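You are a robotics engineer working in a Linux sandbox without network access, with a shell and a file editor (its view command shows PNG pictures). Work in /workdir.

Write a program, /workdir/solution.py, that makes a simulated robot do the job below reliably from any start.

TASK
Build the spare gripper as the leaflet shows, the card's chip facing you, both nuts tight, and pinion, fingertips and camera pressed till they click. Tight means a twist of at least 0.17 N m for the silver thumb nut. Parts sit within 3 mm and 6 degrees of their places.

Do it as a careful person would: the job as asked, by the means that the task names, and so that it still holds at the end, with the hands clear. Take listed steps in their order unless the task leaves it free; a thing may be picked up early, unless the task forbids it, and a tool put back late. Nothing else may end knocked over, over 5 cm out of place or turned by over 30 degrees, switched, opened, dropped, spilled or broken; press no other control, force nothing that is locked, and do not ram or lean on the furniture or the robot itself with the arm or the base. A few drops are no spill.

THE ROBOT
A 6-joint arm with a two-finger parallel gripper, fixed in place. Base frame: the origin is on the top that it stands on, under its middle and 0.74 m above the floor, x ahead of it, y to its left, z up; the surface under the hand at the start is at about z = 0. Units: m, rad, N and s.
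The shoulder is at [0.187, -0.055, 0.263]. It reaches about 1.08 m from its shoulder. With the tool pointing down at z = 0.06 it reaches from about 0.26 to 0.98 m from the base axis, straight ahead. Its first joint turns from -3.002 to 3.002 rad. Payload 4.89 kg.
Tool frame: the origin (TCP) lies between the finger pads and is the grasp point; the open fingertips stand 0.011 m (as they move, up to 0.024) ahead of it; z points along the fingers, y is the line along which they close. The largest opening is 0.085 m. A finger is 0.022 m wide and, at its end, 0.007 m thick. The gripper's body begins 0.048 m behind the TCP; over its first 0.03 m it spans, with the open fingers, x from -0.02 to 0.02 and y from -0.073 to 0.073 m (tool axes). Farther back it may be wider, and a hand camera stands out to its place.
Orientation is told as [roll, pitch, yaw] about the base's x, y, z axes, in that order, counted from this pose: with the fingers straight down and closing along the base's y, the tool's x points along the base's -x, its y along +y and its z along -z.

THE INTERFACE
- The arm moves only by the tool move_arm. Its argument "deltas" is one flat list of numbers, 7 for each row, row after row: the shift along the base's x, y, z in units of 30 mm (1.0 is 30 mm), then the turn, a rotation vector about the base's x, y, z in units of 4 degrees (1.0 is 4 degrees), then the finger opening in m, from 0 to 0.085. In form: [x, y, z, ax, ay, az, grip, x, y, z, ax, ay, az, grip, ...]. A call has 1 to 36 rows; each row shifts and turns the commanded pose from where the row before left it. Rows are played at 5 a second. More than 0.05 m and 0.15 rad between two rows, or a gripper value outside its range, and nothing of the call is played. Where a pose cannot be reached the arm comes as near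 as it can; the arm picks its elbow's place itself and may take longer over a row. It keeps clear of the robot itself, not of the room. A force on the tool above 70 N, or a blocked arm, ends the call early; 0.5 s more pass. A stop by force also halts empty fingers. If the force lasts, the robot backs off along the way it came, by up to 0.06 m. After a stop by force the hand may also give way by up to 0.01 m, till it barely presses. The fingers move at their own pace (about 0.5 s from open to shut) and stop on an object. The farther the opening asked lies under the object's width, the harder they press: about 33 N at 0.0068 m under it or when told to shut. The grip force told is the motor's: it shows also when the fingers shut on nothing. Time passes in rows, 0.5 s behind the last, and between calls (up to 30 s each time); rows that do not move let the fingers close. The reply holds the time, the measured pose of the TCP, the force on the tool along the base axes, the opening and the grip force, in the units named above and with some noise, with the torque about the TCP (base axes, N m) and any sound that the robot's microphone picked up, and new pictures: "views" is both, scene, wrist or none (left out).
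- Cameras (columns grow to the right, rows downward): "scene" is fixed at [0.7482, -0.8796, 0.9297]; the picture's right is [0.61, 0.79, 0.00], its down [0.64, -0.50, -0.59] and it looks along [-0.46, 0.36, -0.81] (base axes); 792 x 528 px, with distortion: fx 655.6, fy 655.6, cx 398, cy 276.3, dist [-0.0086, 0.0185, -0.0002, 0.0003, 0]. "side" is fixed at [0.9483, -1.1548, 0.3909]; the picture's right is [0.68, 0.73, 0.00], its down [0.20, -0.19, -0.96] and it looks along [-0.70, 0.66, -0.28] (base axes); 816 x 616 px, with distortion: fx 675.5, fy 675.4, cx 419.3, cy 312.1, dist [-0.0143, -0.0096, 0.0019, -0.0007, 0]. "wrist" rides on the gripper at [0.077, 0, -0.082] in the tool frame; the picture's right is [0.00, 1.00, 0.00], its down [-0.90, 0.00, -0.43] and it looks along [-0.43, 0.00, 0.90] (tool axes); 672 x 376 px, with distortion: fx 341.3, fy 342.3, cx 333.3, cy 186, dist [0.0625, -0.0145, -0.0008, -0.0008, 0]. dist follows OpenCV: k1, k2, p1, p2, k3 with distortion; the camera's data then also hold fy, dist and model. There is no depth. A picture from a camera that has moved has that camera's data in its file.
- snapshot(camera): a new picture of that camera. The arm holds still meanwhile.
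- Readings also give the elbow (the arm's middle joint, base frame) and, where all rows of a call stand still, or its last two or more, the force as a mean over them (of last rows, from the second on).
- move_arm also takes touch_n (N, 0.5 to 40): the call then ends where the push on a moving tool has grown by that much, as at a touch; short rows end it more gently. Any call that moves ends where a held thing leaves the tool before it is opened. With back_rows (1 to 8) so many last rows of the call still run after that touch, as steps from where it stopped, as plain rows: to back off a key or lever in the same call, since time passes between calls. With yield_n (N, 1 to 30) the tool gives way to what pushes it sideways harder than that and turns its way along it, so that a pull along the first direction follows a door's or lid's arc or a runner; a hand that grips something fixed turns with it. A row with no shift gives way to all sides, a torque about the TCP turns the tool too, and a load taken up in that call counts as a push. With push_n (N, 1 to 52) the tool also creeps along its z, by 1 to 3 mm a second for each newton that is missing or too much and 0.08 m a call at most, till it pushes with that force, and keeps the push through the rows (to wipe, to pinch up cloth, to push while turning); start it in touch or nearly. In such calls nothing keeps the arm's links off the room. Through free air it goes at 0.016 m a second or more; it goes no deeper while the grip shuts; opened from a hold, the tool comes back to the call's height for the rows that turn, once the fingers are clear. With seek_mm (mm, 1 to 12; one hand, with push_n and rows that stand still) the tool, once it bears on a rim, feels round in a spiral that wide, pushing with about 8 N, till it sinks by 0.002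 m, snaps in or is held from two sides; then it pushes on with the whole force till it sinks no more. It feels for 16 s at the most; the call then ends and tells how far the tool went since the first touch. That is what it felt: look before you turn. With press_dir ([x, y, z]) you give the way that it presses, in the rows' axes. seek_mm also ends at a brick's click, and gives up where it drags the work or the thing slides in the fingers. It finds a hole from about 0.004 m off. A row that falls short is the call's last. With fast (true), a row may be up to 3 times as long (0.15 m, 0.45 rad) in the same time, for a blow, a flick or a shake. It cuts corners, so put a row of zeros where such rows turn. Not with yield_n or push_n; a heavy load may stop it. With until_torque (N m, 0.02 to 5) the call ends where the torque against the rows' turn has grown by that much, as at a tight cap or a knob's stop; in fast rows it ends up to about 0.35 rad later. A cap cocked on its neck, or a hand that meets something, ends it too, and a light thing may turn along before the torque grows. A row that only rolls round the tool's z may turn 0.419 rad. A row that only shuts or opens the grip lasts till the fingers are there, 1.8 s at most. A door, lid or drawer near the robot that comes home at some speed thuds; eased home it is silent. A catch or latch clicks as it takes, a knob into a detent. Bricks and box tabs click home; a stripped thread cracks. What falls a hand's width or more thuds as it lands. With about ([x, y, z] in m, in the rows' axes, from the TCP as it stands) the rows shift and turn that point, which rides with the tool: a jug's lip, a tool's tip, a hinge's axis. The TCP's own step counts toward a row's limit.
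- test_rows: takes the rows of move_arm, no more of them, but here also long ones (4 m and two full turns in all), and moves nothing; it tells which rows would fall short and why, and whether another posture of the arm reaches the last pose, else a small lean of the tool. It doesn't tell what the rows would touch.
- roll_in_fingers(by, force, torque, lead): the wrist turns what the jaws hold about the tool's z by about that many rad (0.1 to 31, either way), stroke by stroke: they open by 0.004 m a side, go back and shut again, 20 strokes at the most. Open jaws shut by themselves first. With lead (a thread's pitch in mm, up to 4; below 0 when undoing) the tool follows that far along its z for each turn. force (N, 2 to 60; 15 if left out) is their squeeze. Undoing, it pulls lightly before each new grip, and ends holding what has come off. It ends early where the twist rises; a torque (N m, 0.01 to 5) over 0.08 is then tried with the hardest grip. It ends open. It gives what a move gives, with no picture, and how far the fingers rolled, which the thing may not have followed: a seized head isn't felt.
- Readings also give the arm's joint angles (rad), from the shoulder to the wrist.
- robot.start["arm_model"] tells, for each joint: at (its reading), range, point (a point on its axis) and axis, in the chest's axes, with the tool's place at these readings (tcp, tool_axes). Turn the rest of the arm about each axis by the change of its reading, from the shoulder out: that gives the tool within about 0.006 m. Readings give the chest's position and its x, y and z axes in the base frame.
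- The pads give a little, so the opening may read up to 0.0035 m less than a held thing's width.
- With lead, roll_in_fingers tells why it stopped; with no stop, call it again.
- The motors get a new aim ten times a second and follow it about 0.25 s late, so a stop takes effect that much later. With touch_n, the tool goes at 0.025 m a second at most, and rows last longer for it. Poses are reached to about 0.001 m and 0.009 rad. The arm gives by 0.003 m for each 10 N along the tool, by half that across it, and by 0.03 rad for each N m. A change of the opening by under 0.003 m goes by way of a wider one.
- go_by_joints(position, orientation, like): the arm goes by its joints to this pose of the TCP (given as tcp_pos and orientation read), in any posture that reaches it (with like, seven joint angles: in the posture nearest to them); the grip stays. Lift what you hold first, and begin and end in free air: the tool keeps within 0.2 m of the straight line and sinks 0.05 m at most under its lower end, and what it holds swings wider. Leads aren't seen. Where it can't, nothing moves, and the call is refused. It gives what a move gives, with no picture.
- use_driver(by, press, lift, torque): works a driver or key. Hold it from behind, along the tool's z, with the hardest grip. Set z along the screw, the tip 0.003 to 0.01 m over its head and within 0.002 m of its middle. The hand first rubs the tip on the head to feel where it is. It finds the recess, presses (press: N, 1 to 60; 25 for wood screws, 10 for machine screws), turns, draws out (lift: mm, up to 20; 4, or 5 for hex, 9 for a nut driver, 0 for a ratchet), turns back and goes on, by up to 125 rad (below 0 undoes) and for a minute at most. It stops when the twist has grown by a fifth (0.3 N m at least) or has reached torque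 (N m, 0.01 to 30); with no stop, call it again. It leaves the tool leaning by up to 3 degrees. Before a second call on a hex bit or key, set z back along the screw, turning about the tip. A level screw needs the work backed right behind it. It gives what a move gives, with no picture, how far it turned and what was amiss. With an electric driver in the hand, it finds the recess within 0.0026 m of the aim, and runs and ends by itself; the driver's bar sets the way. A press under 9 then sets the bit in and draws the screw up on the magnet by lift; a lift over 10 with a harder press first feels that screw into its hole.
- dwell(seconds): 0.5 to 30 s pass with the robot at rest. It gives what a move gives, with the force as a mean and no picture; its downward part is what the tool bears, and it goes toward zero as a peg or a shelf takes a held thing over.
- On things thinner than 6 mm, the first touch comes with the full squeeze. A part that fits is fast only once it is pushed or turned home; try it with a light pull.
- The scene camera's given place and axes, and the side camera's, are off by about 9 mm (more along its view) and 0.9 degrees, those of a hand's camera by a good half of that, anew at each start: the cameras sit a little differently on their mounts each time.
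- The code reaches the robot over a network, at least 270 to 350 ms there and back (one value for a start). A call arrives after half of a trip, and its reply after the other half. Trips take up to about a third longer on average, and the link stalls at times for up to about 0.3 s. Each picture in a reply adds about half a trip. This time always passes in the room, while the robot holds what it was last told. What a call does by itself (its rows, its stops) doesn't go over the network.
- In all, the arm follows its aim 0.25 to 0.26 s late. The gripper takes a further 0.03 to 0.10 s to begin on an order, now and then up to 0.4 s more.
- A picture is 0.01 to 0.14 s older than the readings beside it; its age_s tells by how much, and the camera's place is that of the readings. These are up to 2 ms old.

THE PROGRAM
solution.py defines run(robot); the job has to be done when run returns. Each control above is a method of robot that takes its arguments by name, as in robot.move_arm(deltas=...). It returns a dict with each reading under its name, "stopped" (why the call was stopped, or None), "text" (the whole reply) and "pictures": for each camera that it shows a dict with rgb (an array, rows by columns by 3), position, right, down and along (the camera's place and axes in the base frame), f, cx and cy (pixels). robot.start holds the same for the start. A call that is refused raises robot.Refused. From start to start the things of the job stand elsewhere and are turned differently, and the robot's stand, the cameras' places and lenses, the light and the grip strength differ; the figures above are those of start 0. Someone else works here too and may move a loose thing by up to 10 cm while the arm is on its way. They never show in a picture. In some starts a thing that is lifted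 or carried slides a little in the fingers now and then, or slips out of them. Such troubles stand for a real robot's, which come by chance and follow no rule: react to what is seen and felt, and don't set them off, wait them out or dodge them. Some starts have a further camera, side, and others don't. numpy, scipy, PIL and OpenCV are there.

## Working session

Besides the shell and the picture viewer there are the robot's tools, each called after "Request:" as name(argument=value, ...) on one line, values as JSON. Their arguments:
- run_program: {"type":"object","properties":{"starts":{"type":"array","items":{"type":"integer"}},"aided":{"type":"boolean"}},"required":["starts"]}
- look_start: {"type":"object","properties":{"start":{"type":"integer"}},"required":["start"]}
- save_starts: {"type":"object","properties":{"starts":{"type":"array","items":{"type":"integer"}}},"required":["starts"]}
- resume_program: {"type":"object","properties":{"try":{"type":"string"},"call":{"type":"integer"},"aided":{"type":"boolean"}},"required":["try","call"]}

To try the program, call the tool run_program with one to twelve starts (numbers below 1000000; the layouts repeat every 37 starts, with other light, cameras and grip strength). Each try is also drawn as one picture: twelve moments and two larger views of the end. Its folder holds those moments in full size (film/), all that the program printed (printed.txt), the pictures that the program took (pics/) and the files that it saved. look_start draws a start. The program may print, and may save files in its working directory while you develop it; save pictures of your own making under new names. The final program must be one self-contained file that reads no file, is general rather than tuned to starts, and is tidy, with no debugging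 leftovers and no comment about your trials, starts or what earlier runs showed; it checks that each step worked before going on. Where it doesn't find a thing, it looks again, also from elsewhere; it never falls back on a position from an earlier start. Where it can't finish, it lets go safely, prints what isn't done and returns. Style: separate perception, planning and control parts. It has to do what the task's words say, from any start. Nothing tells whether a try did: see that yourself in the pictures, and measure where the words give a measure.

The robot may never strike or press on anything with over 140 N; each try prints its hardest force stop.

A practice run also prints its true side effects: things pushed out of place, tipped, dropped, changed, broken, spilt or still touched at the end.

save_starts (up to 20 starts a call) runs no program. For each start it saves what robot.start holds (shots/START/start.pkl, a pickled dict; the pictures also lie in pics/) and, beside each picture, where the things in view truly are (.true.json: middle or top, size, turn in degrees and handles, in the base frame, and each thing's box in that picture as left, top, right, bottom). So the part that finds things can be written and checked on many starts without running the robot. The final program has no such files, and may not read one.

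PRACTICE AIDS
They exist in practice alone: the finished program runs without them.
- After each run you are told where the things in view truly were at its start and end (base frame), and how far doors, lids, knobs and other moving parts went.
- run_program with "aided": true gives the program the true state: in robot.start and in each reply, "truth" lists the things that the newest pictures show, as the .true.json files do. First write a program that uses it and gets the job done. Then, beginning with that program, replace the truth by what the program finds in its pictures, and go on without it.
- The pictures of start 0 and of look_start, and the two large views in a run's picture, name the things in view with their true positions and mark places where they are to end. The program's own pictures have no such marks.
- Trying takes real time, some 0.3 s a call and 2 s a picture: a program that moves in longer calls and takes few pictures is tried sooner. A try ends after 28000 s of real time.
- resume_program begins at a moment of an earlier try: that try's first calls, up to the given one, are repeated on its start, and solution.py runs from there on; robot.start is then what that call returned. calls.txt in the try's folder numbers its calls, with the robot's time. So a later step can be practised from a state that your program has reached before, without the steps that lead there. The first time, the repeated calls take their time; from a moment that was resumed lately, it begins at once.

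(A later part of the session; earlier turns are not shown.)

Request:
run_program(starts=[44,51,54,66,41,47])

```text
start 44: the program ran to its end; ended at 2873 s after 840 calls; force stops 0; side effects: none; picture: runs/027_start44/film.png
truly, at the start (base frame, m): gear motor middle [0.448, -0.579, 0.019], turned 72.0 degrees; teal cover plate middle [0.316, -0.661, 0.004], turned 83.0 degrees; blue spacer middle [0.465, -0.809, 0.006], turned 90.0 degrees; steel roller middle [0.286, -0.742, 0.005], turned 54.0 degrees; red end stop middle [0.352, -0.269, 0.007], turned 85.0 degrees; toothed rack middle [0.232, -0.753, 0.016], turned 87.0 degrees; orange finger middle [0.355, -0.362, 0.037], turned 90.0 degrees; blue spacer middle [0.326, -0.895, 0.006], turned 60.0 degrees; steel roller middle [0.259, -0.924, 0.005], turned 112.0 degrees; red end stop middle [0.423, -0.103, 0.007], turned 57.0 degrees; toothed rack middle [0.188, -0.782, 0.016], turned 94.0 degrees; orange finger middle [0.279, -0.221, 0.037], turned 118.0 degrees; green circuit card middle [0.174, -0.272, 0.031], turned 83.0 degrees; camera bracket middle [0.181, -0.198, 0.045], turned 83.0 degrees; brass pinion middle [0.417, -0.695, 0.005], turned 102.0 degrees; rubber fingertip middle [0.313, -0.307, 0.012], turned 127.0 degrees
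truly, at the end (base frame, m): gear motor middle [0.27, -0.49, 0.053], turned 56.0 degrees; teal cover plate middle [0.27, -0.49, 0.078], turned 90.0 degrees; blue spacer middle [0.27, -0.52, 0.068], turned 75.0 degrees; steel roller middle [0.237, -0.525, 0.067], turned 56.0 degrees; red end stop middle [0.269, -0.402, 0.069], turned 123.0 degrees; toothed rack middle [0.275, -0.5, 0.078], turned 90.0 degrees; orange finger middle [0.434, -0.425, 0.01], turned -80.0 degrees; blue spacer middle [0.269, -0.46, 0.068], turned 45.0 degrees; steel roller middle [0.301, -0.455, 0.067], turned -172.0 degrees; red end stop middle [0.269, -0.576, 0.069], turned -4.0 degrees; toothed rack middle [0.263, -0.476, 0.078], turned -90.0 degrees; orange finger middle [0.27, -0.551, 0.114], turned 90.0 degrees; green circuit card middle [0.217, -0.489, 0.057], turned 90.0 degrees; camera bracket middle [0.325, -0.489, 0.07], turned 90.0 degrees; brass pinion middle [0.27, -0.49, 0.068], turned 102.0 degrees; rubber fingertip middle [0.27, -0.544, 0.149], turned -90.0 degrees
Stopped: the right fingertip would not go into its place
Not done: right fingertip, camera

start 51: the program ran to its end; ended at 2034 s after 505 calls; force stops 0; side effects: none; picture: runs/027_start51/film.png
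truly, at the start (base frame, m): gear motor middle [0.463, -0.662, 0.019], turned 96.0 degrees; teal cover plate middle [0.32, -0.714, 0.004], turned 93.0 degrees; blue spacer middle [0.447, -0.733, 0.006], turned 66.0 degrees; steel roller middle [0.33, -0.827, 0.005], turned 102.0 degrees; red end stop middle [0.446, -0.169, 0.007], turned 98.0 degrees; toothed rack middle [0.236, -0.787, 0.016], turned 91.0 degrees; orange finger middle [0.317, -0.388, 0.037], turned 66.0 degrees; blue spacer middle [0.445, -0.837, 0.006], turned 107.0 degrees; steel roller middle [0.412, -0.902, 0.005], turned 103.0 degrees; red end stop middle [0.396, -0.074, 0.007], turned 116.0 degrees; toothed rack middle [0.172, -0.789, 0.016], turned 102.0 degrees; orange finger middle [0.212, -0.352, 0.037], turned 115.0 degrees; green circuit card middle [0.179, -0.26, 0.031], turned 82.0 degrees; camera bracket middle [0.188, -0.186, 0.045], turned 82.0 degrees; brass pinion middle [0.395, -0.747, 0.005], turned 128.0 degrees; rubber fingertip middle [0.387, -0.322, 0.012], turned 81.0 degrees
truly, at the end (base frame, m): gear motor middle [0.27, -0.49, 0.053], turned 95.0 degrees; teal cover plate middle [0.271, -0.49, 0.078], turned 90.0 degrees; blue spacer middle [0.271, -0.52, 0.068], turned 50.0 degrees; steel roller middle [0.238, -0.525, 0.067], turned 131.0 degrees; red end stop middle [0.27, -0.577, 0.069], turned 48.0 degrees; toothed rack middle [0.276, -0.498, 0.078], turned 90.0 degrees; orange finger middle [0.27, -0.427, 0.114], turned -90.0 degrees; blue spacer middle [0.27, -0.46, 0.068], turned 93.0 degrees; steel roller middle [0.302, -0.455, 0.067], turned 135.0 degrees; red end stop middle [0.27, -0.403, 0.069], turned 71.0 degrees; toothed rack middle [0.264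, -0.479, 0.078], turned -90.0 degrees; orange finger middle [0.271, -0.55, 0.114], turned 90.0 degrees; green circuit card middle [0.217, -0.49, 0.057], turned 90.0 degrees; camera bracket middle [0.326, -0.49, 0.07], turned 90.0 degrees; brass pinion middle [0.27, -0.49, 0.068], turned 127.0 degrees; rubber fingertip middle [0.27, -0.435, 0.149], turned 90.0 degrees
The gripper is built.

start 54: the program ran to its end; ended at 1971 s after 534 calls; force stops 0; side effects: none; picture: runs/027_start54/film.png
truly, at the start (base frame, m): gear motor middle [0.367, -0.591, 0.018], turned 107.0 degrees; teal cover plate middle [0.348, -0.686, 0.004], turned 116.0 degrees; blue spacer middle [0.469, -0.794, 0.006], turned 102.0 degrees; steel roller middle [0.273, -0.813, 0.004], turned 121.0 degrees; red end stop middle [0.387, -0.265, 0.007], turned 115.0 degrees; toothed rack middle [0.243, -0.695, 0.015], turned 79.0 degrees; orange finger middle [0.234, -0.372, 0.036], turned 94.0 degrees; blue spacer middle [0.299, -0.869, 0.006], turned 85.0 degrees; steel roller middle [0.305, -0.922, 0.004], turned 65.0 degrees; red end stop middle [0.445, -0.219, 0.007], turned 127.0 degrees; toothed rack middle [0.099, -0.738, 0.015], turned 80.0 degrees; orange finger middle [0.286, -0.241, 0.036], turned 98.0 degrees; green circuit card middle [0.169, -0.266, 0.031], turned 92.0 degrees; camera bracket middle [0.166, -0.191, 0.044], turned 92.0 degrees; brass pinion middle [0.315, -0.771, 0.004], turned 81.0 degrees; rubber fingertip middle [0.248, -0.311, 0.012], turned 65.0 degrees
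truly, at the end (base frame, m): gear motor middle [0.27, -0.49, 0.052], turned 107.0 degrees; teal cover plate middle [0.271, -0.489, 0.078], turned 90.0 degrees; blue spacer middle [0.271, -0.52, 0.068], turned 72.0 degrees; steel roller middle [0.238, -0.525, 0.066], turned 167.0 degrees; red end stop middle [0.27, -0.403, 0.069], turned 41.0 degrees; toothed rack middle [0.276, -0.499, 0.077], turned 90.0 degrees; orange finger middle [0.269, -0.551, 0.113], turned 90.0 degrees; blue spacer middle [0.27, -0.46, 0.068], turned 67.0 degrees; steel roller middle [0.302, -0.455, 0.066], turned 116.0 degrees; red end stop middle [0.27, -0.577, 0.069], turned 81.0 degrees; toothed rack middle [0.264, -0.48, 0.077], turned -91.0 degrees; orange finger middle [0.271, -0.428, 0.113], turned -89.0 degrees; green circuit card middle [0.217, -0.49, 0.057], turned 90.0 degrees; camera bracket middle [0.326, -0.49, 0.07], turned 90.0 degrees; brass pinion middle [0.27, -0.49, 0.068], turned 82.0 degrees; rubber fingertip middle [0.269, -0.544, 0.149], turned 90.0 degrees
The gripper is built.

start 66: the program ran to its end; ended at 1847 s after 511 calls; force stops 0; side effects: none; picture: runs/027_start66/film.png
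truly, at the start (base frame, m): gear motor middle [0.412, -0.592, 0.019], turned 107.0 degrees; teal cover plate middle [0.346, -0.693, 0.004], turned 95.0 degrees; blue spacer middle [0.423, -0.736, 0.006], turned 88.0 degrees; steel roller middle [0.387, -0.773, 0.005], turned 111.0 degrees; red end stop middle [0.408, -0.19, 0.007], turned 122.0 degrees; toothed rack middle [0.246, -0.775, 0.016], turned 84.0 degrees; orange finger middle [0.354, -0.422, 0.037], turned 113.0 degrees; blue spacer middle [0.429, -0.9, 0.006], turned 64.0 degrees; steel roller middle [0.313, -0.788, 0.005], turned 123.0 degrees; red end stop middle [0.347, -0.054, 0.007], turned 91.0 degrees; toothed rack middle [0.176, -0.746, 0.016], turned 97.0 degrees; orange finger middle [0.353, -0.372, 0.037], turned 63.0 degrees; green circuit card middle [0.196, -0.314, 0.031], turned 101.0 degrees; camera bracket middle [0.181, -0.24, 0.045], turned 101.0 degrees; brass pinion middle [0.437, -0.687, 0.005], turned 120.0 degrees; rubber fingertip middle [0.265, -0.314, 0.012], turned 64.0 degrees
truly, at the end (base frame, m): gear motor middle [0.27, -0.49, 0.053], turned 107.0 degrees; teal cover plate middle [0.27, -0.489, 0.078], turned 90.0 degrees; blue spacer middle [0.27, -0.52, 0.068], turned 74.0 degrees; steel roller middle [0.238, -0.525, 0.067], turned 143.0 degrees; red end stop middle [0.27, -0.577, 0.069], turned 76.0 degrees; toothed rack middle [0.276, -0.5, 0.078], turned 90.0 degrees; orange finger middle [0.27, -0.552, 0.114], turned 90.0 degrees; blue spacer middle [0.27, -0.46, 0.068], turned 49.0 degrees; steel roller middle [0.302, -0.455, 0.067], turned 152.0 degrees; red end stop middle [0.27, -0.403, 0.069], turned 60.0 degrees; toothed rack middle [0.264, -0.481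, 0.078], turned -90.0 degrees; orange finger middle [0.27, -0.429, 0.114], turned -90.0 degrees; green circuit card middle [0.217, -0.49, 0.057], turned 90.0 degrees; camera bracket middle [0.326, -0.49, 0.07], turned 90.0 degrees; brass pinion middle [0.27, -0.49, 0.068], turned 120.0 degrees; rubber fingertip middle [0.27, -0.545, 0.149], turned 90.0 degrees
The gripper is built.

start 41: the program ran to its end; ended at 2084 s after 595 calls; force stops 0; side effects: none; picture: runs/027_start41/film.png
truly, at the start (base frame, m): gear motor middle [0.388, -0.558, 0.019], turned 118.0 degrees; teal cover plate middle [0.319, -0.67, 0.004], turned 88.0 degrees; blue spacer middle [0.403, -0.732, 0.006], turned 67.0 degrees; steel roller middle [0.352, -0.815, 0.005], turned 61.0 degrees; red end stop middle [0.325, -0.307, 0.007], turned 59.0 degrees; toothed rack middle [0.234, -0.728, 0.016], turned 86.0 degrees; orange finger middle [0.286, -0.304, 0.037], turned 95.0 degrees; blue spacer middle [0.481, -0.767, 0.006], turned 73.0 degrees; steel roller middle [0.3, -0.795, 0.005], turned 54.0 degrees; red end stop middle [0.368, -0.187, 0.007], turned 85.0 degrees; toothed rack middle [0.162, -0.697, 0.016], turned 82.0 degrees; orange finger middle [0.286, -0.225, 0.037], turned 62.0 degrees; green circuit card middle [0.188, -0.317, 0.031], turned 103.0 degrees; camera bracket middle [0.169, -0.244, 0.045], turned 103.0 degrees; brass pinion middle [0.332, -0.75, 0.005], turned 56.0 degrees; rubber fingertip middle [0.269, -0.354, 0.012], turned 83.0 degrees
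truly, at the end (base frame, m): gear motor middle [0.27, -0.49, 0.053], turned 101.0 degrees; teal cover plate middle [0.27, -0.49, 0.078], turned 90.0 degrees; blue spacer middle [0.269, -0.52, 0.068], turned 51.0 degrees; steel roller middle [0.237, -0.525, 0.067], turned 91.0 degrees; red end stop middle [0.269, -0.403, 0.069], turned -17.0 degrees; toothed rack middle [0.275, -0.5, 0.078], turned 90.0 degrees; orange finger middle [0.27, -0.552, 0.114], turned 90.0 degrees; blue spacer middle [0.27, -0.46, 0.068], turned 58.0 degrees; steel roller middle [0.301, -0.455, 0.067], turned 85.0 degrees; red end stop middle [0.269, -0.577, 0.069], turned 54.0 degrees; toothed rack middle [0.264, -0.481, 0.078], turned -90.0 degrees; orange finger middle [0.27, -0.43, 0.114], turned -90.0 degrees; green circuit card middle [0.216, -0.49, 0.057], turned 90.0 degrees; camera bracket middle [0.325, -0.49, 0.07], turned 90.0 degrees; brass pinion middle [0.27, -0.49, 0.068], turned 78.0 degrees; rubber fingertip middle [0.27, -0.437, 0.149], turned 90.0 degrees
The gripper is built.

start 47: the program ran to its end; ended at 249 s after 51 calls; force stops 0; side effects: none; picture: runs/027_start47/film.png
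truly, at the start (base frame, m): gear motor middle [0.355, -0.536, 0.019], turned 84.0 degrees; teal cover plate middle [0.352, -0.661, 0.004], turned 106.0 degrees; blue spacer middle [0.355, -0.832, 0.006], turned 82.0 degrees; steel roller middle [0.33, -0.767, 0.005], turned 114.0 degrees; red end stop middle [0.282, -0.254, 0.007], turned 109.0 degrees; toothed rack middle [0.26, -0.652, 0.016], turned 79.0 degrees; orange finger middle [0.311, -0.372, 0.037], turned 77.0 degrees; blue spacer middle [0.346, -0.869, 0.006], turned 58.0 degrees; steel roller middle [0.217, -0.771, 0.005], turned 70.0 degrees; red end stop middle [0.431, -0.109, 0.007], turned 95.0 degrees; toothed rack middle [0.165, -0.623, 0.016], turned 108.0 degrees; orange finger middle [0.295, -0.306, 0.037], turned 118.0 degrees; green circuit card middle [0.171, -0.33, 0.031], turned 103.0 degrees; camera bracket middle [0.152, -0.257, 0.045], turned 103.0 degrees; brass pinion middle [0.438, -0.673, 0.005], turned 95.0 degrees; rubber fingertip middle [0.453, -0.449, 0.012], turned 84.0 degrees
truly, at the end (base frame, m): gear motor middle [0.307, -0.61, 0.013], turned -26.0 degrees; teal cover plate middle [0.353, -0.665, 0.004], turned 106.0 degrees; blue spacer middle [0.355, -0.832, 0.006], turned 82.0 degrees; steel roller middle [0.33, -0.767, 0.005], turned 114.0 degrees; red end stop middle [0.282, -0.254, 0.007], turned 109.0 degrees; toothed rack middle [0.256, -0.651, 0.016], turned 82.0 degrees; orange finger middle [0.311, -0.372, 0.037], turned 77.0 degrees; blue spacer middle [0.346, -0.869, 0.006], turned 58.0 degrees; steel roller middle [0.217, -0.771, 0.005], turned 70.0 degrees; red end stop middle [0.431, -0.109, 0.007], turned 95.0 degrees; toothed rack middle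 [0.165, -0.623, 0.016], turned 108.0 degrees; orange finger middle [0.295, -0.306, 0.037], turned 118.0 degrees; green circuit card middle [0.171, -0.33, 0.031], turned 103.0 degrees; camera bracket middle [0.152, -0.257, 0.045], turned 103.0 degrees; brass pinion middle [0.438, -0.673, 0.005], turned 95.0 degrees; rubber fingertip middle [0.453, -0.449, 0.012], turned 84.0 degrees
Stopped: the motor can't be gripped where it lies
Not done: motor, pinion, left spacer, right spacer, back roller, front roller, left end stop, right end stop, left rack, right rack, cover, left nut, right nut, bracket, card, left finger, right finger, left fingertip, right fingertip, camera
```

```bash
cd /workdir; cat runs/027_start47/trace.txt | cut -c1-220; echo; sed -n '/right finger pick/,$p' runs/027_start44/trace.txt | grep -v "sight" | cut -c1-190 | head -70
```

```text
  14 housing [269.5 -490.0 0.00] 0.32 [0.78 0.76 0.78 0.76 0.80 0.78 0.77]
  31 survey [269.5 -490.0] 0.40 21 [cove0.93 hold0.74 card0.29 brac0.75 fing0.82 fing0.76 moto0.79 pini0.68 spac0.95 spac0.95 end 0.92 end 0.91 came0.67 fing0.80 fing0.68 rack0.83 rack0.75 thum0.79 thum0.77 roll0.80 roll
  32 motor pick [354.9 -536.1 18.2] w 24.60 yaw -45.14 lean 0.00 0.96 0.49
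  33   sight [0.06 -0.16 -0.00] 0.70
  34   sight [-0.06 -0.12 -0.00] 0.77
  36   sight [0.36 -0.05 0.00] 0.75
  37   closed 24.90 [0.34 -0.06 0.28]
  39   put goal [0.00 0.00 1.0] yaw -89.98 lean 0.00 0.50
  40      > stopped in row 15: the held thing left the tool; the commanded pose is now the measured one
  40 LOST [304.6 -509.9 105.0]
  50   examine motor [306.3 -609.7 12.1] [-1.0 -0.00 0.00] [[[306.5 -610.1 12.1] [-1.0 0.00 0.00] 0.53]]
  51 real time 542.87 cpu 252.79 rss 457

 535 right finger pick [355.0 -362.0 36.3] w 19.50 yaw 89.64 lean 0.00 1.10 0.35
 540   closed 20.30 [-0.03 -0.01 -0.13]
 542   put goal [-0.00 0.00 1.0] yaw -89.98 lean 0.00 0.50
 544   slide right [] 0.20
 547   touch 0.12 [0.10 -0.30 -0.10] False
 548   push 0.02 [0.07 1.8 8.0] False
 551   slid home -0.13 [0.33 0.10 0.28]
 553   placed [0.62 0.26 1.4] 0.80 1 False
 554 left fingertip pick [313.5 -306.7 11.6] w 15.70 yaw -142.69 lean 0.00 1.10 0.47
 556 LOST [313.5 -306.7 11.6]
 569   examine fingertip [260.8 -285.2 11.6] [-0.00 0.00 1.0] [[[260.7 -285.1 11.6] [0.00 0.00 1.0] 0.72]]
 570 left fingertip pick [260.7 -285.1 11.6] w 15.70 yaw -156.90 lean 0.00 1.10 0.46
 576   closed 16.30 [-0.06 0.12 0.19]
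 578   put goal [-0.00 0.00 1.0] yaw 0.02 lean 0.00 0.41
 580   slide left [-0.83] -1.19
 586   touch 12.20 [1.0 0.10 0.50] False
 587      > heard: snap
 588   push 1.00 [-1.3 0.87 7.7] True
 593   slid home 0.04 [0.10 -0.80 -0.20]
 595   placed [0.40 -0.16 1.8] 0.85 1 True
 596 right fingertip pick [286.2 -350.6 11.6] w 15.70 yaw -144.64 lean 0.00 1.01 0.36
 602   closed 15.90 [0.05 0.04 0.26]
 604   put goal [-0.00 0.00 1.0] yaw 0.02 lean 0.00 0.43
 606   SLID [7.4 -0.00 -5.3] [-14.2 0.00 0.00] 0.76
 607   put goal [-0.00 0.00 1.0] yaw 0.02 lean 14.22 0.18
 608   slide right [0.13 0.04] 0.21
 613   touch 13.09 [-0.90 0.20 0.20] False
 616   push 9.28 [1.4 0.08 7.5] False
 617      > the tool went since the first touch: [0.0022, -0.0017, -0.0003]
 617   seek 8.77 [1.3 -0.03 7.9] False None
 624   put BENCH [0.00 0.00 1.0] yaw -60.00 lean 14.22 0.50
 629 LOST [429.6 -449.5 17.6]
 642   examine fingertip [434.7 -462.1 11.0] [0.00 -1.00 -0.00] [[[434.2 -461.6 10.9] [0.00 -1.0 0.00] 0.61]]
 643 right fingertip pick [434.2 -461.7 10.9] w 15.70 yaw -67.86 lean 50.00 1.00 0.50
 651   closed 16.00 [0.06 0.03 0.01]
 653   put goal [-0.00 0.00 1.0] yaw 0.02 lean 40.09 0.43
 655   slide right [] 0.21
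 662   touch -2.85 [-0.30 -0.50 -0.50] False
 663   push -13.95 [0.23 -0.17 -0.26] False
 667   put goal [-0.00 0.00 1.0] yaw 0.02 lean 40.09 0.43
 668   slide right [] 0.21
 671   touch -3.15 [0.00 -0.10 0.30] False
 672   push -14.75 [0.09 -0.01 -0.35] False
 676   put goal [-0.00 0.00 1.0] yaw 0.02 lean 40.09 0.43
 677   slide right [] 0.21
 680   touch -2.95 [0.40 0.60 0.20] False
 681   push -14.32 [0.16 0.15 -0.17] False
 685   put BENCH [0.00 0.00 1.0] yaw -90.00 lean 40.09 0.49
 690 LOST [429.6 -449.5 17.6]
 703   examine fingertip [409.0 -465.4 7.9] [-1.0 -0.00 -0.00] [[[408.6 -465.2 7.8] [-1.0 -0.00 0.00] 0.69]]
 704 right fingertip pick [408.6 -465.2 7.8] w 21.90 yaw -66.24 lean 50.00 0.92 0.50
 712   closed 21.80 [-0.06 -0.11 0.18]
 714   put goal [-0.00 0.00 1.0] yaw -89.98 lean 40.04 0.50
 715   SLID [-4.6 0.00 7.4] [0.00 -7.1 0.00] 0.80
 716   put goal [-0.00 0.00 1.0] yaw -89.98 lean 47.10 0.50
 717   slide right [] 0.21
 724   touch -2.60 [0.60 -0.40 -1.0] False
 725   push -15.90 [-0.11 -0.05 -0.01] False
 729   put BENCH [0.00 0.00 1.0] yaw -90.00 lean 47.10 0.49
 734 LOST [429.6 -449.5 17.6]
 747   examine fingertip [391.1 -472.6 7.9] [-1.0 -0.00 -0.00] [[[390.6 -472.1 7.9] [-1.0 -0.00 0.00] 0.65]]
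 748 right fingertip pick [390.6 -472.1 7.9] w 21.90 yaw -52.13 lean 50.00 0.92 0.50
 756   closed 22.10 [0.04 -0.26 0.10]
 758   put goal [-0.00 0.00 1.0] yaw -89.98 lean 39.81 0.50
 759   slide right [4.1] 4.33
 766   touch -2.12 [-0.40 0.10 0.00] False
 767   push -15.42 [0.19 -0.11 0.11] False
 771   put goal [-0.00 0.00 1.0] yaw -89.98 lean 39.81 0.50
 772   slide right [0.28] 4.61
 775   touch -2.92 [0.40 0.20 -1.2] False
```

```bash
cd /workdir; python3 dev/steps.py '027_*' | cut -c1-250 | head -80; cat dev/show.py tmp/k9.py
```

```text
== 027_start41
   31 survey [269.5 -490.0] 0.43 21 [cove0.83 hold0.73 card0.14 brac0.76 fing0.79 fing0.73 moto0.77 pini0.74 spac0.90 spac0.85 end 0.89 end 0.89 came0.69 fing0.71 fing0.69 rack0.78 rack0.76 thum0.76 thum0.73 roll0.76 roll0.67 leaf0.59]
32 motor w25 y-75 l0 s.69.78.80 >y-90 t-0.1 p-0.2 P1.1/.62
54 pinion w24 y-75 l0 s.70.57.46
   60 > stopped in row 10: the held thing left the tool; the commanded pose is now the measured one
   60 LOST [332.8 -748.3 36.4]
   73 examine pinion [329.5 -744.7 4.4] [0.00 0.00 1.0] [[[328.8 -743.6 4.4] [0.00 -0.00 1.0] 0.57]]
74 pinion w24 y-90 l0 s.63.52.50 >y-75 t7.5 p-0.1 P-0.0/.65!
95 lspacer w14 y-75 l0 s.88.90.88 >y-90 t0.0 p-0.1 P-1.4/.82
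119 rspacer w14 y-75 l0 s.87.90.88 >y-90 t0.2 p0.2 P-0.1/.82
141 broller w16 y-75 l0 s.80.72.58 >y-45 t-1.5 p-1.6 P0.6/.82
162 froller w16 y-75 l0 s.76.74.58 >y-45 t9.9 p-0.0 P0.8/.80
183 lstop w14 y-60 l0 s.93.94.95 >y-90 t-0.0 p-0.0 P0.6/.90
205 rstop w14 y-0 l0 s.94.81.79 >y-75 t-0.0 p-0.0 P0.6/.90
227 lrack w12 y-4 l0 s.69.75.58 >y0 sl[],0.00 t0.2 p-0.1 h0.3 P0.0/.76
250 rrack w12 y-8 l10 s.79.78.58 >y-180 sl[],0.00 t3.2 p0.1 h-0.2 P0.6/.76
274 cover w56 y-92 l0 s.90.97.96 >y-90 t-0.5 p-0.5 P0.5/.90
293 lnut w24 y-60 l0 s.67.81.86 >y-75 t-0.3 p-0.5 n1.7 n-0.1 n-0.3T P1.1/.70!
316 rnut w24 y-60 l0 s.69.79.85 >y-75 t-0.0 p-0.0 n3.0 n0.8 n0.3T P1.4/.75!
342 bracket w17 y-76 l10 s.81.77.76
   352 SLID [-2.1 0.00 5.5] [0.00 -8.6 0.00] 0.89
 >y-90
   360 SLID [0.82 0.00 -1.4] [0.00 -1.6 0.00] 0.85
 >y-90 t20.1 p20.1
   372 > the tool went since the first touch: [-0.0002, 0.0022, -0.0019]
 S18.1
   373 by sight 17.70 0.70 0.49
   377 SLID [-0.88 0.00 0.29] [0.00 3.3 0.00] 0.85
 >y-90 t18.4 p18.3
   388 > the tool went since the first touch: [0.0017, -0.0004, -0.018] stopped in row 5: it sank and bears again, or is held from two sides; the commanded pose is now the measured one
 S0.3 P0.5/.72
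392 card w36 y-168 l2 s.66.79.81 >y-180 t13.8 p0.0 P-1.4/.64
418 lfinger w20 y-86 l0 s.72.71.76 >y-90 sl[],-0.28 t-0.1 p-0.2 h0.2 P0.0/.65
442 rfinger w20 y61 l0 s.86.90.82 >y-90 sl[],0.20
   455 SLID [2.9 0.00 -0.33] [0.00 3.2 0.00] 0.85
 >y-90 sl[],0.20 t2.3 p2.3
   467 > the tool went since the first touch: [0.0013, -0.0025, -0.0001]
 S2.1
   468 by sight 8.05 0.56 0.74
 BENCH>y-60
   479 LOST [429.5 -450.0 42.3]
   492 examine finger [430.3 -449.4 36.3] [-0.00 -0.00 1.0] [[[430.3 -449.4 36.3] [-0.00 -0.00 1.0] 0.81]]
493 rfinger w20 y-60 l0 s.80.87.83 >y-90 sl[],0.20 t16.2 p16.0
   511 > the tool went since the first touch: [0.001, -0.0037, -0.0158] stopped in row 5: it sank and bears again, or is held from two sides; the commanded pose is now the measured one
 S0.1 h0.5 P-0.4/.71
520 lfingert w16 y21 l0 s.84.85.88 >y0 sl[-0.11],-0.27 t0.6 p0.4 h-0.3 P-0.1/.85!
541 rfingert w22 y-97 l0 s.83.78.79 >y-90 sl[0.65],0.15 t0.6 p0.3 h0.5 P0.9/.81!
564 camera w23 y-72 l10 s.91.77.81 >y-90 t0.9 p0.8 P0.6/.81! sl[-0.50],-0.16 sl[-0.41],-0.92
   594 inspect [moto-1.00 pini-1.00 spac-1.00 spac-1.00 roll0.68 roll0.72 end 0.80 end 0.81 rack0.41 rack0.24 cove0.76 thum0.72 thum0.74 brac0.77 card0.57 fing0.78 fing0.75 fing0.68 fing0.57 came0.59]
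   595 real time 1766.50 cpu 401.87 rss 459
== 027_start44
   31 survey [269.7 -489.6] 0.40 21 [cove0.91 hold0.78 card0.27 brac0.68 fing0.84 fing0.80 moto0.81 pini0.67 spac0.94 spac0.94 end 0.97 end 0.94 came0.76 fing0.76 fing0.73 rack0.78 rack0.69 thum0.77 thum0.75 roll0.81 roll0.77 leaf0.58]
32 motor w25 y-60 l0 s.66.77.80 >y-75 t-0.3 p-0.4 P-0.1/.61
51 pinion w24 y-75 l0 s.73.54.50 >y-75 t-0.1 p-0.2 P-0.6/.58!
72 lspacer w14 y-75 l0 s.90.86.87 >y-90 t30.3 p-0.3 P0.8/.85
93 rspacer w14 y-75 l10 s.90.87.88 >y-90 t-0.1 p-0.1 P1.1/.85
113 broller w16 y-45 l0 s.86.83.57 >y-45 t-0.4 p-0.6 P0.5/.81
137 froller w16 y-105 l20 s.76.79.66 >y-30 t-0.1 p-0.1 P-0.3/.75
155 lstop w14 y-30 l0 s.97.95.93 >y-90 t-0.0 p-0.0 P-0.4/.90
174 rstop w14 y-105 l0 s.96.96.96 >y-75 t-0.1 p-0.1 P0.2/.92
196 lrack w12 y-3 l10 s.79.79.58 >y0 sl[],0.00 t0.0 p0.0 h-0.2 P-0.1/.75
216 rrack w12 y5 l30 s.84.76.73 >y-180 sl[],0.00 t0.6 p0.5 h0.6 P0.3/.88
244 cover w56 y-97 l0 s.89.97.95 >y-90 t-0.3 p-0.4 P0.0/.92
261 lnut w24 y-60 l0 s.75.87.87 >y-75 t-0.2 p-0.3 n3.1 n1.1 n1.0T P1.2/.76!
290 rnut w24 y-60 l0 s.77.84.88 >y-75 t-0.2 p-0.3 n1.4 n-1.8 n-2.1T P0.8/.79!
317 bracket w28 y-6 l21 s.79.80.72
   324 SLID [0.87 0.00 -1.1] [-2.0 0.00 -0.00] 0.72
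 >y0
   326 SLID [-0.97 0.00 1.7] [2.1 -0.00 0.00] 0.80
 >y0
   328 SLID [-2.2 0.00 2.4] [2.7 -0.00 -0.00] 0.72
 >y0
   336 SLID [0.55 0.00 -1.4] [1.1 -0.00 0.00] 0.75
 >y0 t15.9 p15.7
   344 > the tool went since the first touch: [0.0026, -0.0001, -0.0003]
 S15.6
   345 by sight 18.10 0.59 0.56
   349 SLID [-0.02 0.00 0.66] [-3.0 0.00 0.00] 0.75
 >y0 t14.7 p14.5
   357 > the tool went since the first touch: [-0.0013, 0.0008, -0.016] stopped in row 5: it sank and bears again, or is held from two sides; the commanded pose is now the measured one
"""show.py RUN LO HI [scale] [crop] [cols]: kept views with the believed pose drawn"""
exec(open('/workdir/dev/env2.py').read())
a=sys.argv[1:]; scale=float(a[3]) if len(a)>3 else 3; crop=int(a[4]) if len(a)>4 else 30; cols=int(a[5]) if len(a)>5 else 6
ims=[];lab=[]
for v in kept(a[0],None,int(a[1]),int(a[2])):
    if crop:
        t=v.things[0]; uv=v.pixels_of(t.corners); lo=np.clip(uv.min(0)-crop,0,v.size-20); hi=np.clip(uv.max(0)+crop,20,v.size)
        im=draw(v,v.things[:1],scale,gain=1.0,gamma=0.6,others=v.others)[int(lo[1]*scale):int(hi[1]*scale),int(lo[0]*scale):int(hi[0]*scale)]
    else: im=draw(v,v.things,scale,gain=1.0,gamma=0.7,others=v.others or None)
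    ims.append(im); lab.append(f"{v.call} {v.tag[:5]} {support(v.things[0],[v],v.others):.2f}")
mont(ims,cols,1.0,out='/workdir/tmp/a.png',gain=1.1,labels=lab)
exec(open('dev/env2.py').read())
run,lo,hi=sys.argv[1],int(sys.argv[2]),int(sys.argv[3]); p=np.array(eval(sys.argv[4]))*MM; R=int(sys.argv[5]) if len(sys.argv)>5 else 70
ims=[];lab=[];seen=set()
for v in kept(run,None,lo,hi):
    uv=v.pixels_of(p[None])[0]
    if v.call in seen or not v.holds(uv,10): continue
    seen.add(v.call); im=draw(v,v.others,3,gain=1.0,gamma=0.7); a=np.maximum((uv-R)*3,0).astype(int); ims.append(im[a[1]:a[1]+R*6,a[0]:a[0]+R*6]); lab.append(f"{v.call} {v.tag}")
mont(ims[:10],5,1.0,out='/workdir/tmp/a.png',gain=1.1,labels=lab)
```

```bash
cd /workdir; export OMP_NUM_THREADS=1 OPENBLAS_NUM_THREADS=1; python3 dev/show.py 027_start44 601 629 2.2 75 4
```

```text
(no output)
```

View /workdir/tmp/a.png

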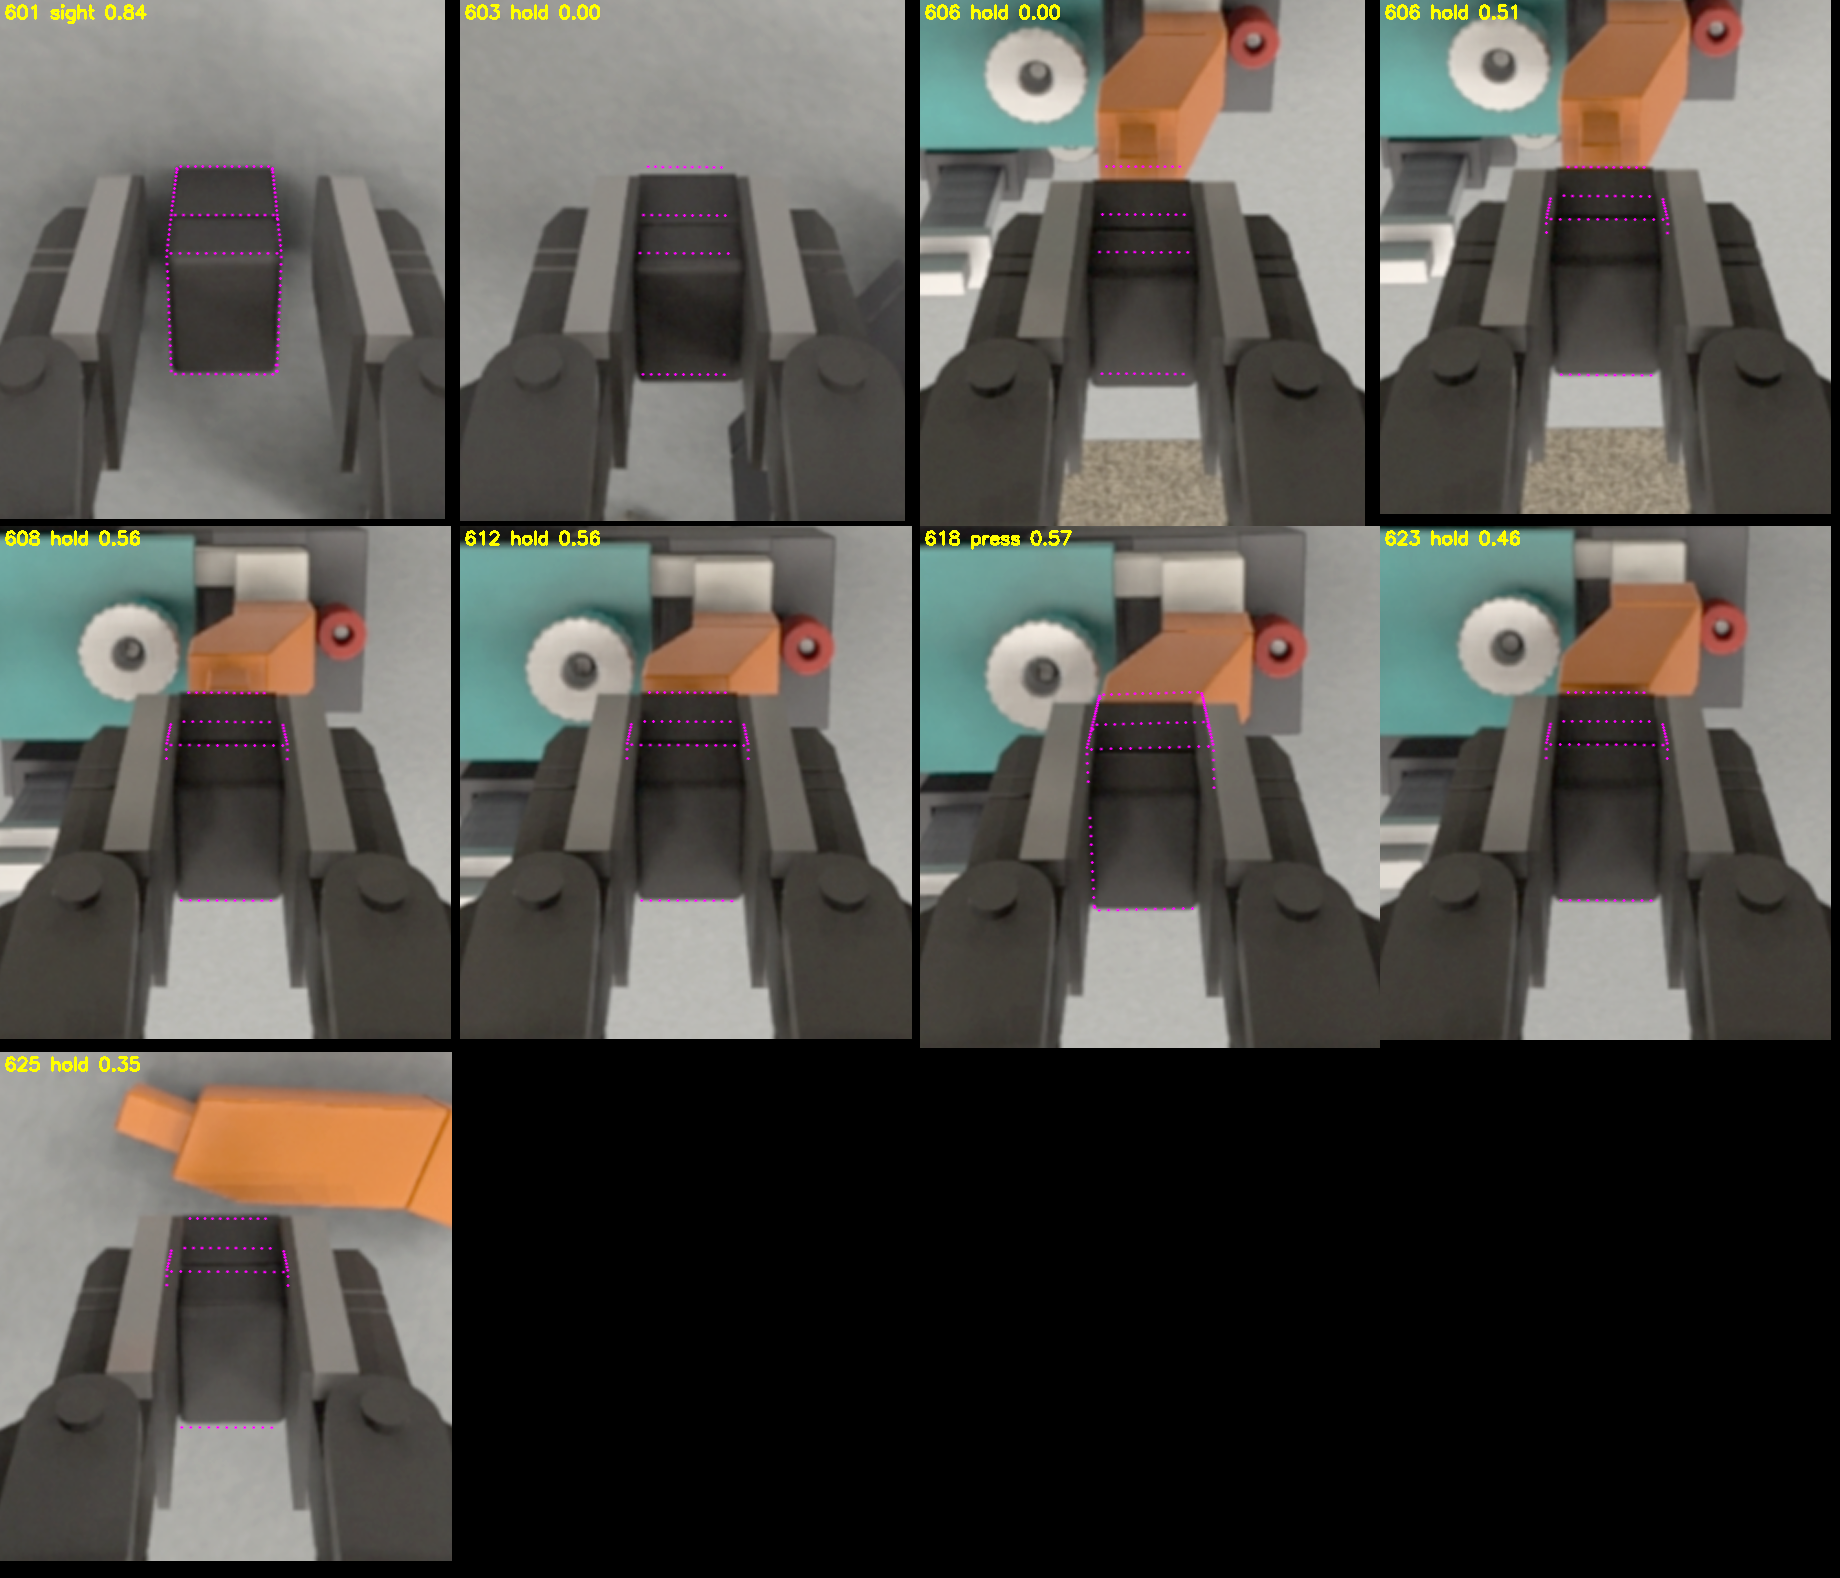

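```bash
cd /workdir; export OMP_NUM_THREADS=1 OPENBLAS_NUM_THREADS=1; python3 dev/show.py 027_start47 38 51 2.2 90 4; grep -h "SLID" runs/027*/trace.txt | wc -l; for r in runs/027*; do echo $r; awk '/ pick /{n=$2" "$3} /SLID/{print n, $0}' $r/trace.txt; done
```

```text
28
runs/027_start41
bracket pick  352   SLID [-2.1 0.00 5.5] [0.00 -8.6 0.00] 0.89
bracket pick  360   SLID [0.82 0.00 -1.4] [0.00 -1.6 0.00] 0.85
bracket pick  377   SLID [-0.88 0.00 0.29] [0.00 3.3 0.00] 0.85
right finger  455   SLID [2.9 0.00 -0.33] [0.00 3.2 0.00] 0.85
runs/027_start44
bracket pick  324   SLID [0.87 0.00 -1.1] [-2.0 0.00 -0.00] 0.72
bracket pick  326   SLID [-0.97 0.00 1.7] [2.1 -0.00 0.00] 0.80
bracket pick  328   SLID [-2.2 0.00 2.4] [2.7 -0.00 -0.00] 0.72
bracket pick  336   SLID [0.55 0.00 -1.4] [1.1 -0.00 0.00] 0.75
bracket pick  349   SLID [-0.02 0.00 0.66] [-3.0 0.00 0.00] 0.75
bracket pick  362   SLID [0.43 0.00 -0.97] [2.2 -0.00 0.00] 0.71
bracket pick  364   SLID [-0.98 0.00 2.7] [-5.0 0.00 0.00] 0.81
bracket pick  366   SLID [3.8 0.00 -6.1] [2.3 -0.00 -0.00] 0.78
bracket pick  374   SLID [0.65 0.00 -1.0] [-4.3 0.00 -0.00] 0.79
bracket pick  377   SLID [-1.5 -0.00 2.0] [2.2 -0.00 -0.00] 0.81
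bracket pick  379   SLID [0.47 0.00 -0.65] [2.3 -0.00 0.00] 0.73
bracket pick  381   SLID [1.1 -0.00 -1.4] [-4.5 0.00 0.00] 0.79
bracket pick  383   SLID [-2.1 -0.00 2.4] [2.4 -0.00 0.00] 0.81
bracket pick  390   SLID [0.48 0.00 -0.66] [1.2 -0.00 0.00] 0.79
bracket pick  393   SLID [1.6 -0.00 -1.9] [-3.7 0.00 -0.00] 0.80
bracket pick  395   SLID [-1.2 -0.00 1.9] [2.4 -0.00 0.00] 0.80
bracket pick  411   SLID [3.4 0.00 -2.9] [-4.9 0.00 0.00] 0.73
bracket pick  456   SLID [-2.2 0.00 2.0] [-6.7 0.00 0.00] 0.86
left finger  510   SLID [2.1 -0.00 -1.4] [-0.00 -0.59 0.00] 0.77
right fingertip  606   SLID [7.4 -0.00 -5.3] [-14.2 0.00 0.00] 0.76
right fingertip  715   SLID [-4.6 0.00 7.4] [0.00 -7.1 0.00] 0.80
runs/027_start47
runs/027_start51
card pick  370   SLID [0.99 -0.00 -1.5] [-1.7 0.00 0.00] 0.74
runs/027_start54
bracket pick  370   SLID [-5.0 -0.00 6.6] [2.3 -0.00 0.00] 0.94
runs/027_start66
left finger  396   SLID [-2.7 0.00 1.5] [0.00 0.81 0.00] 0.80
```

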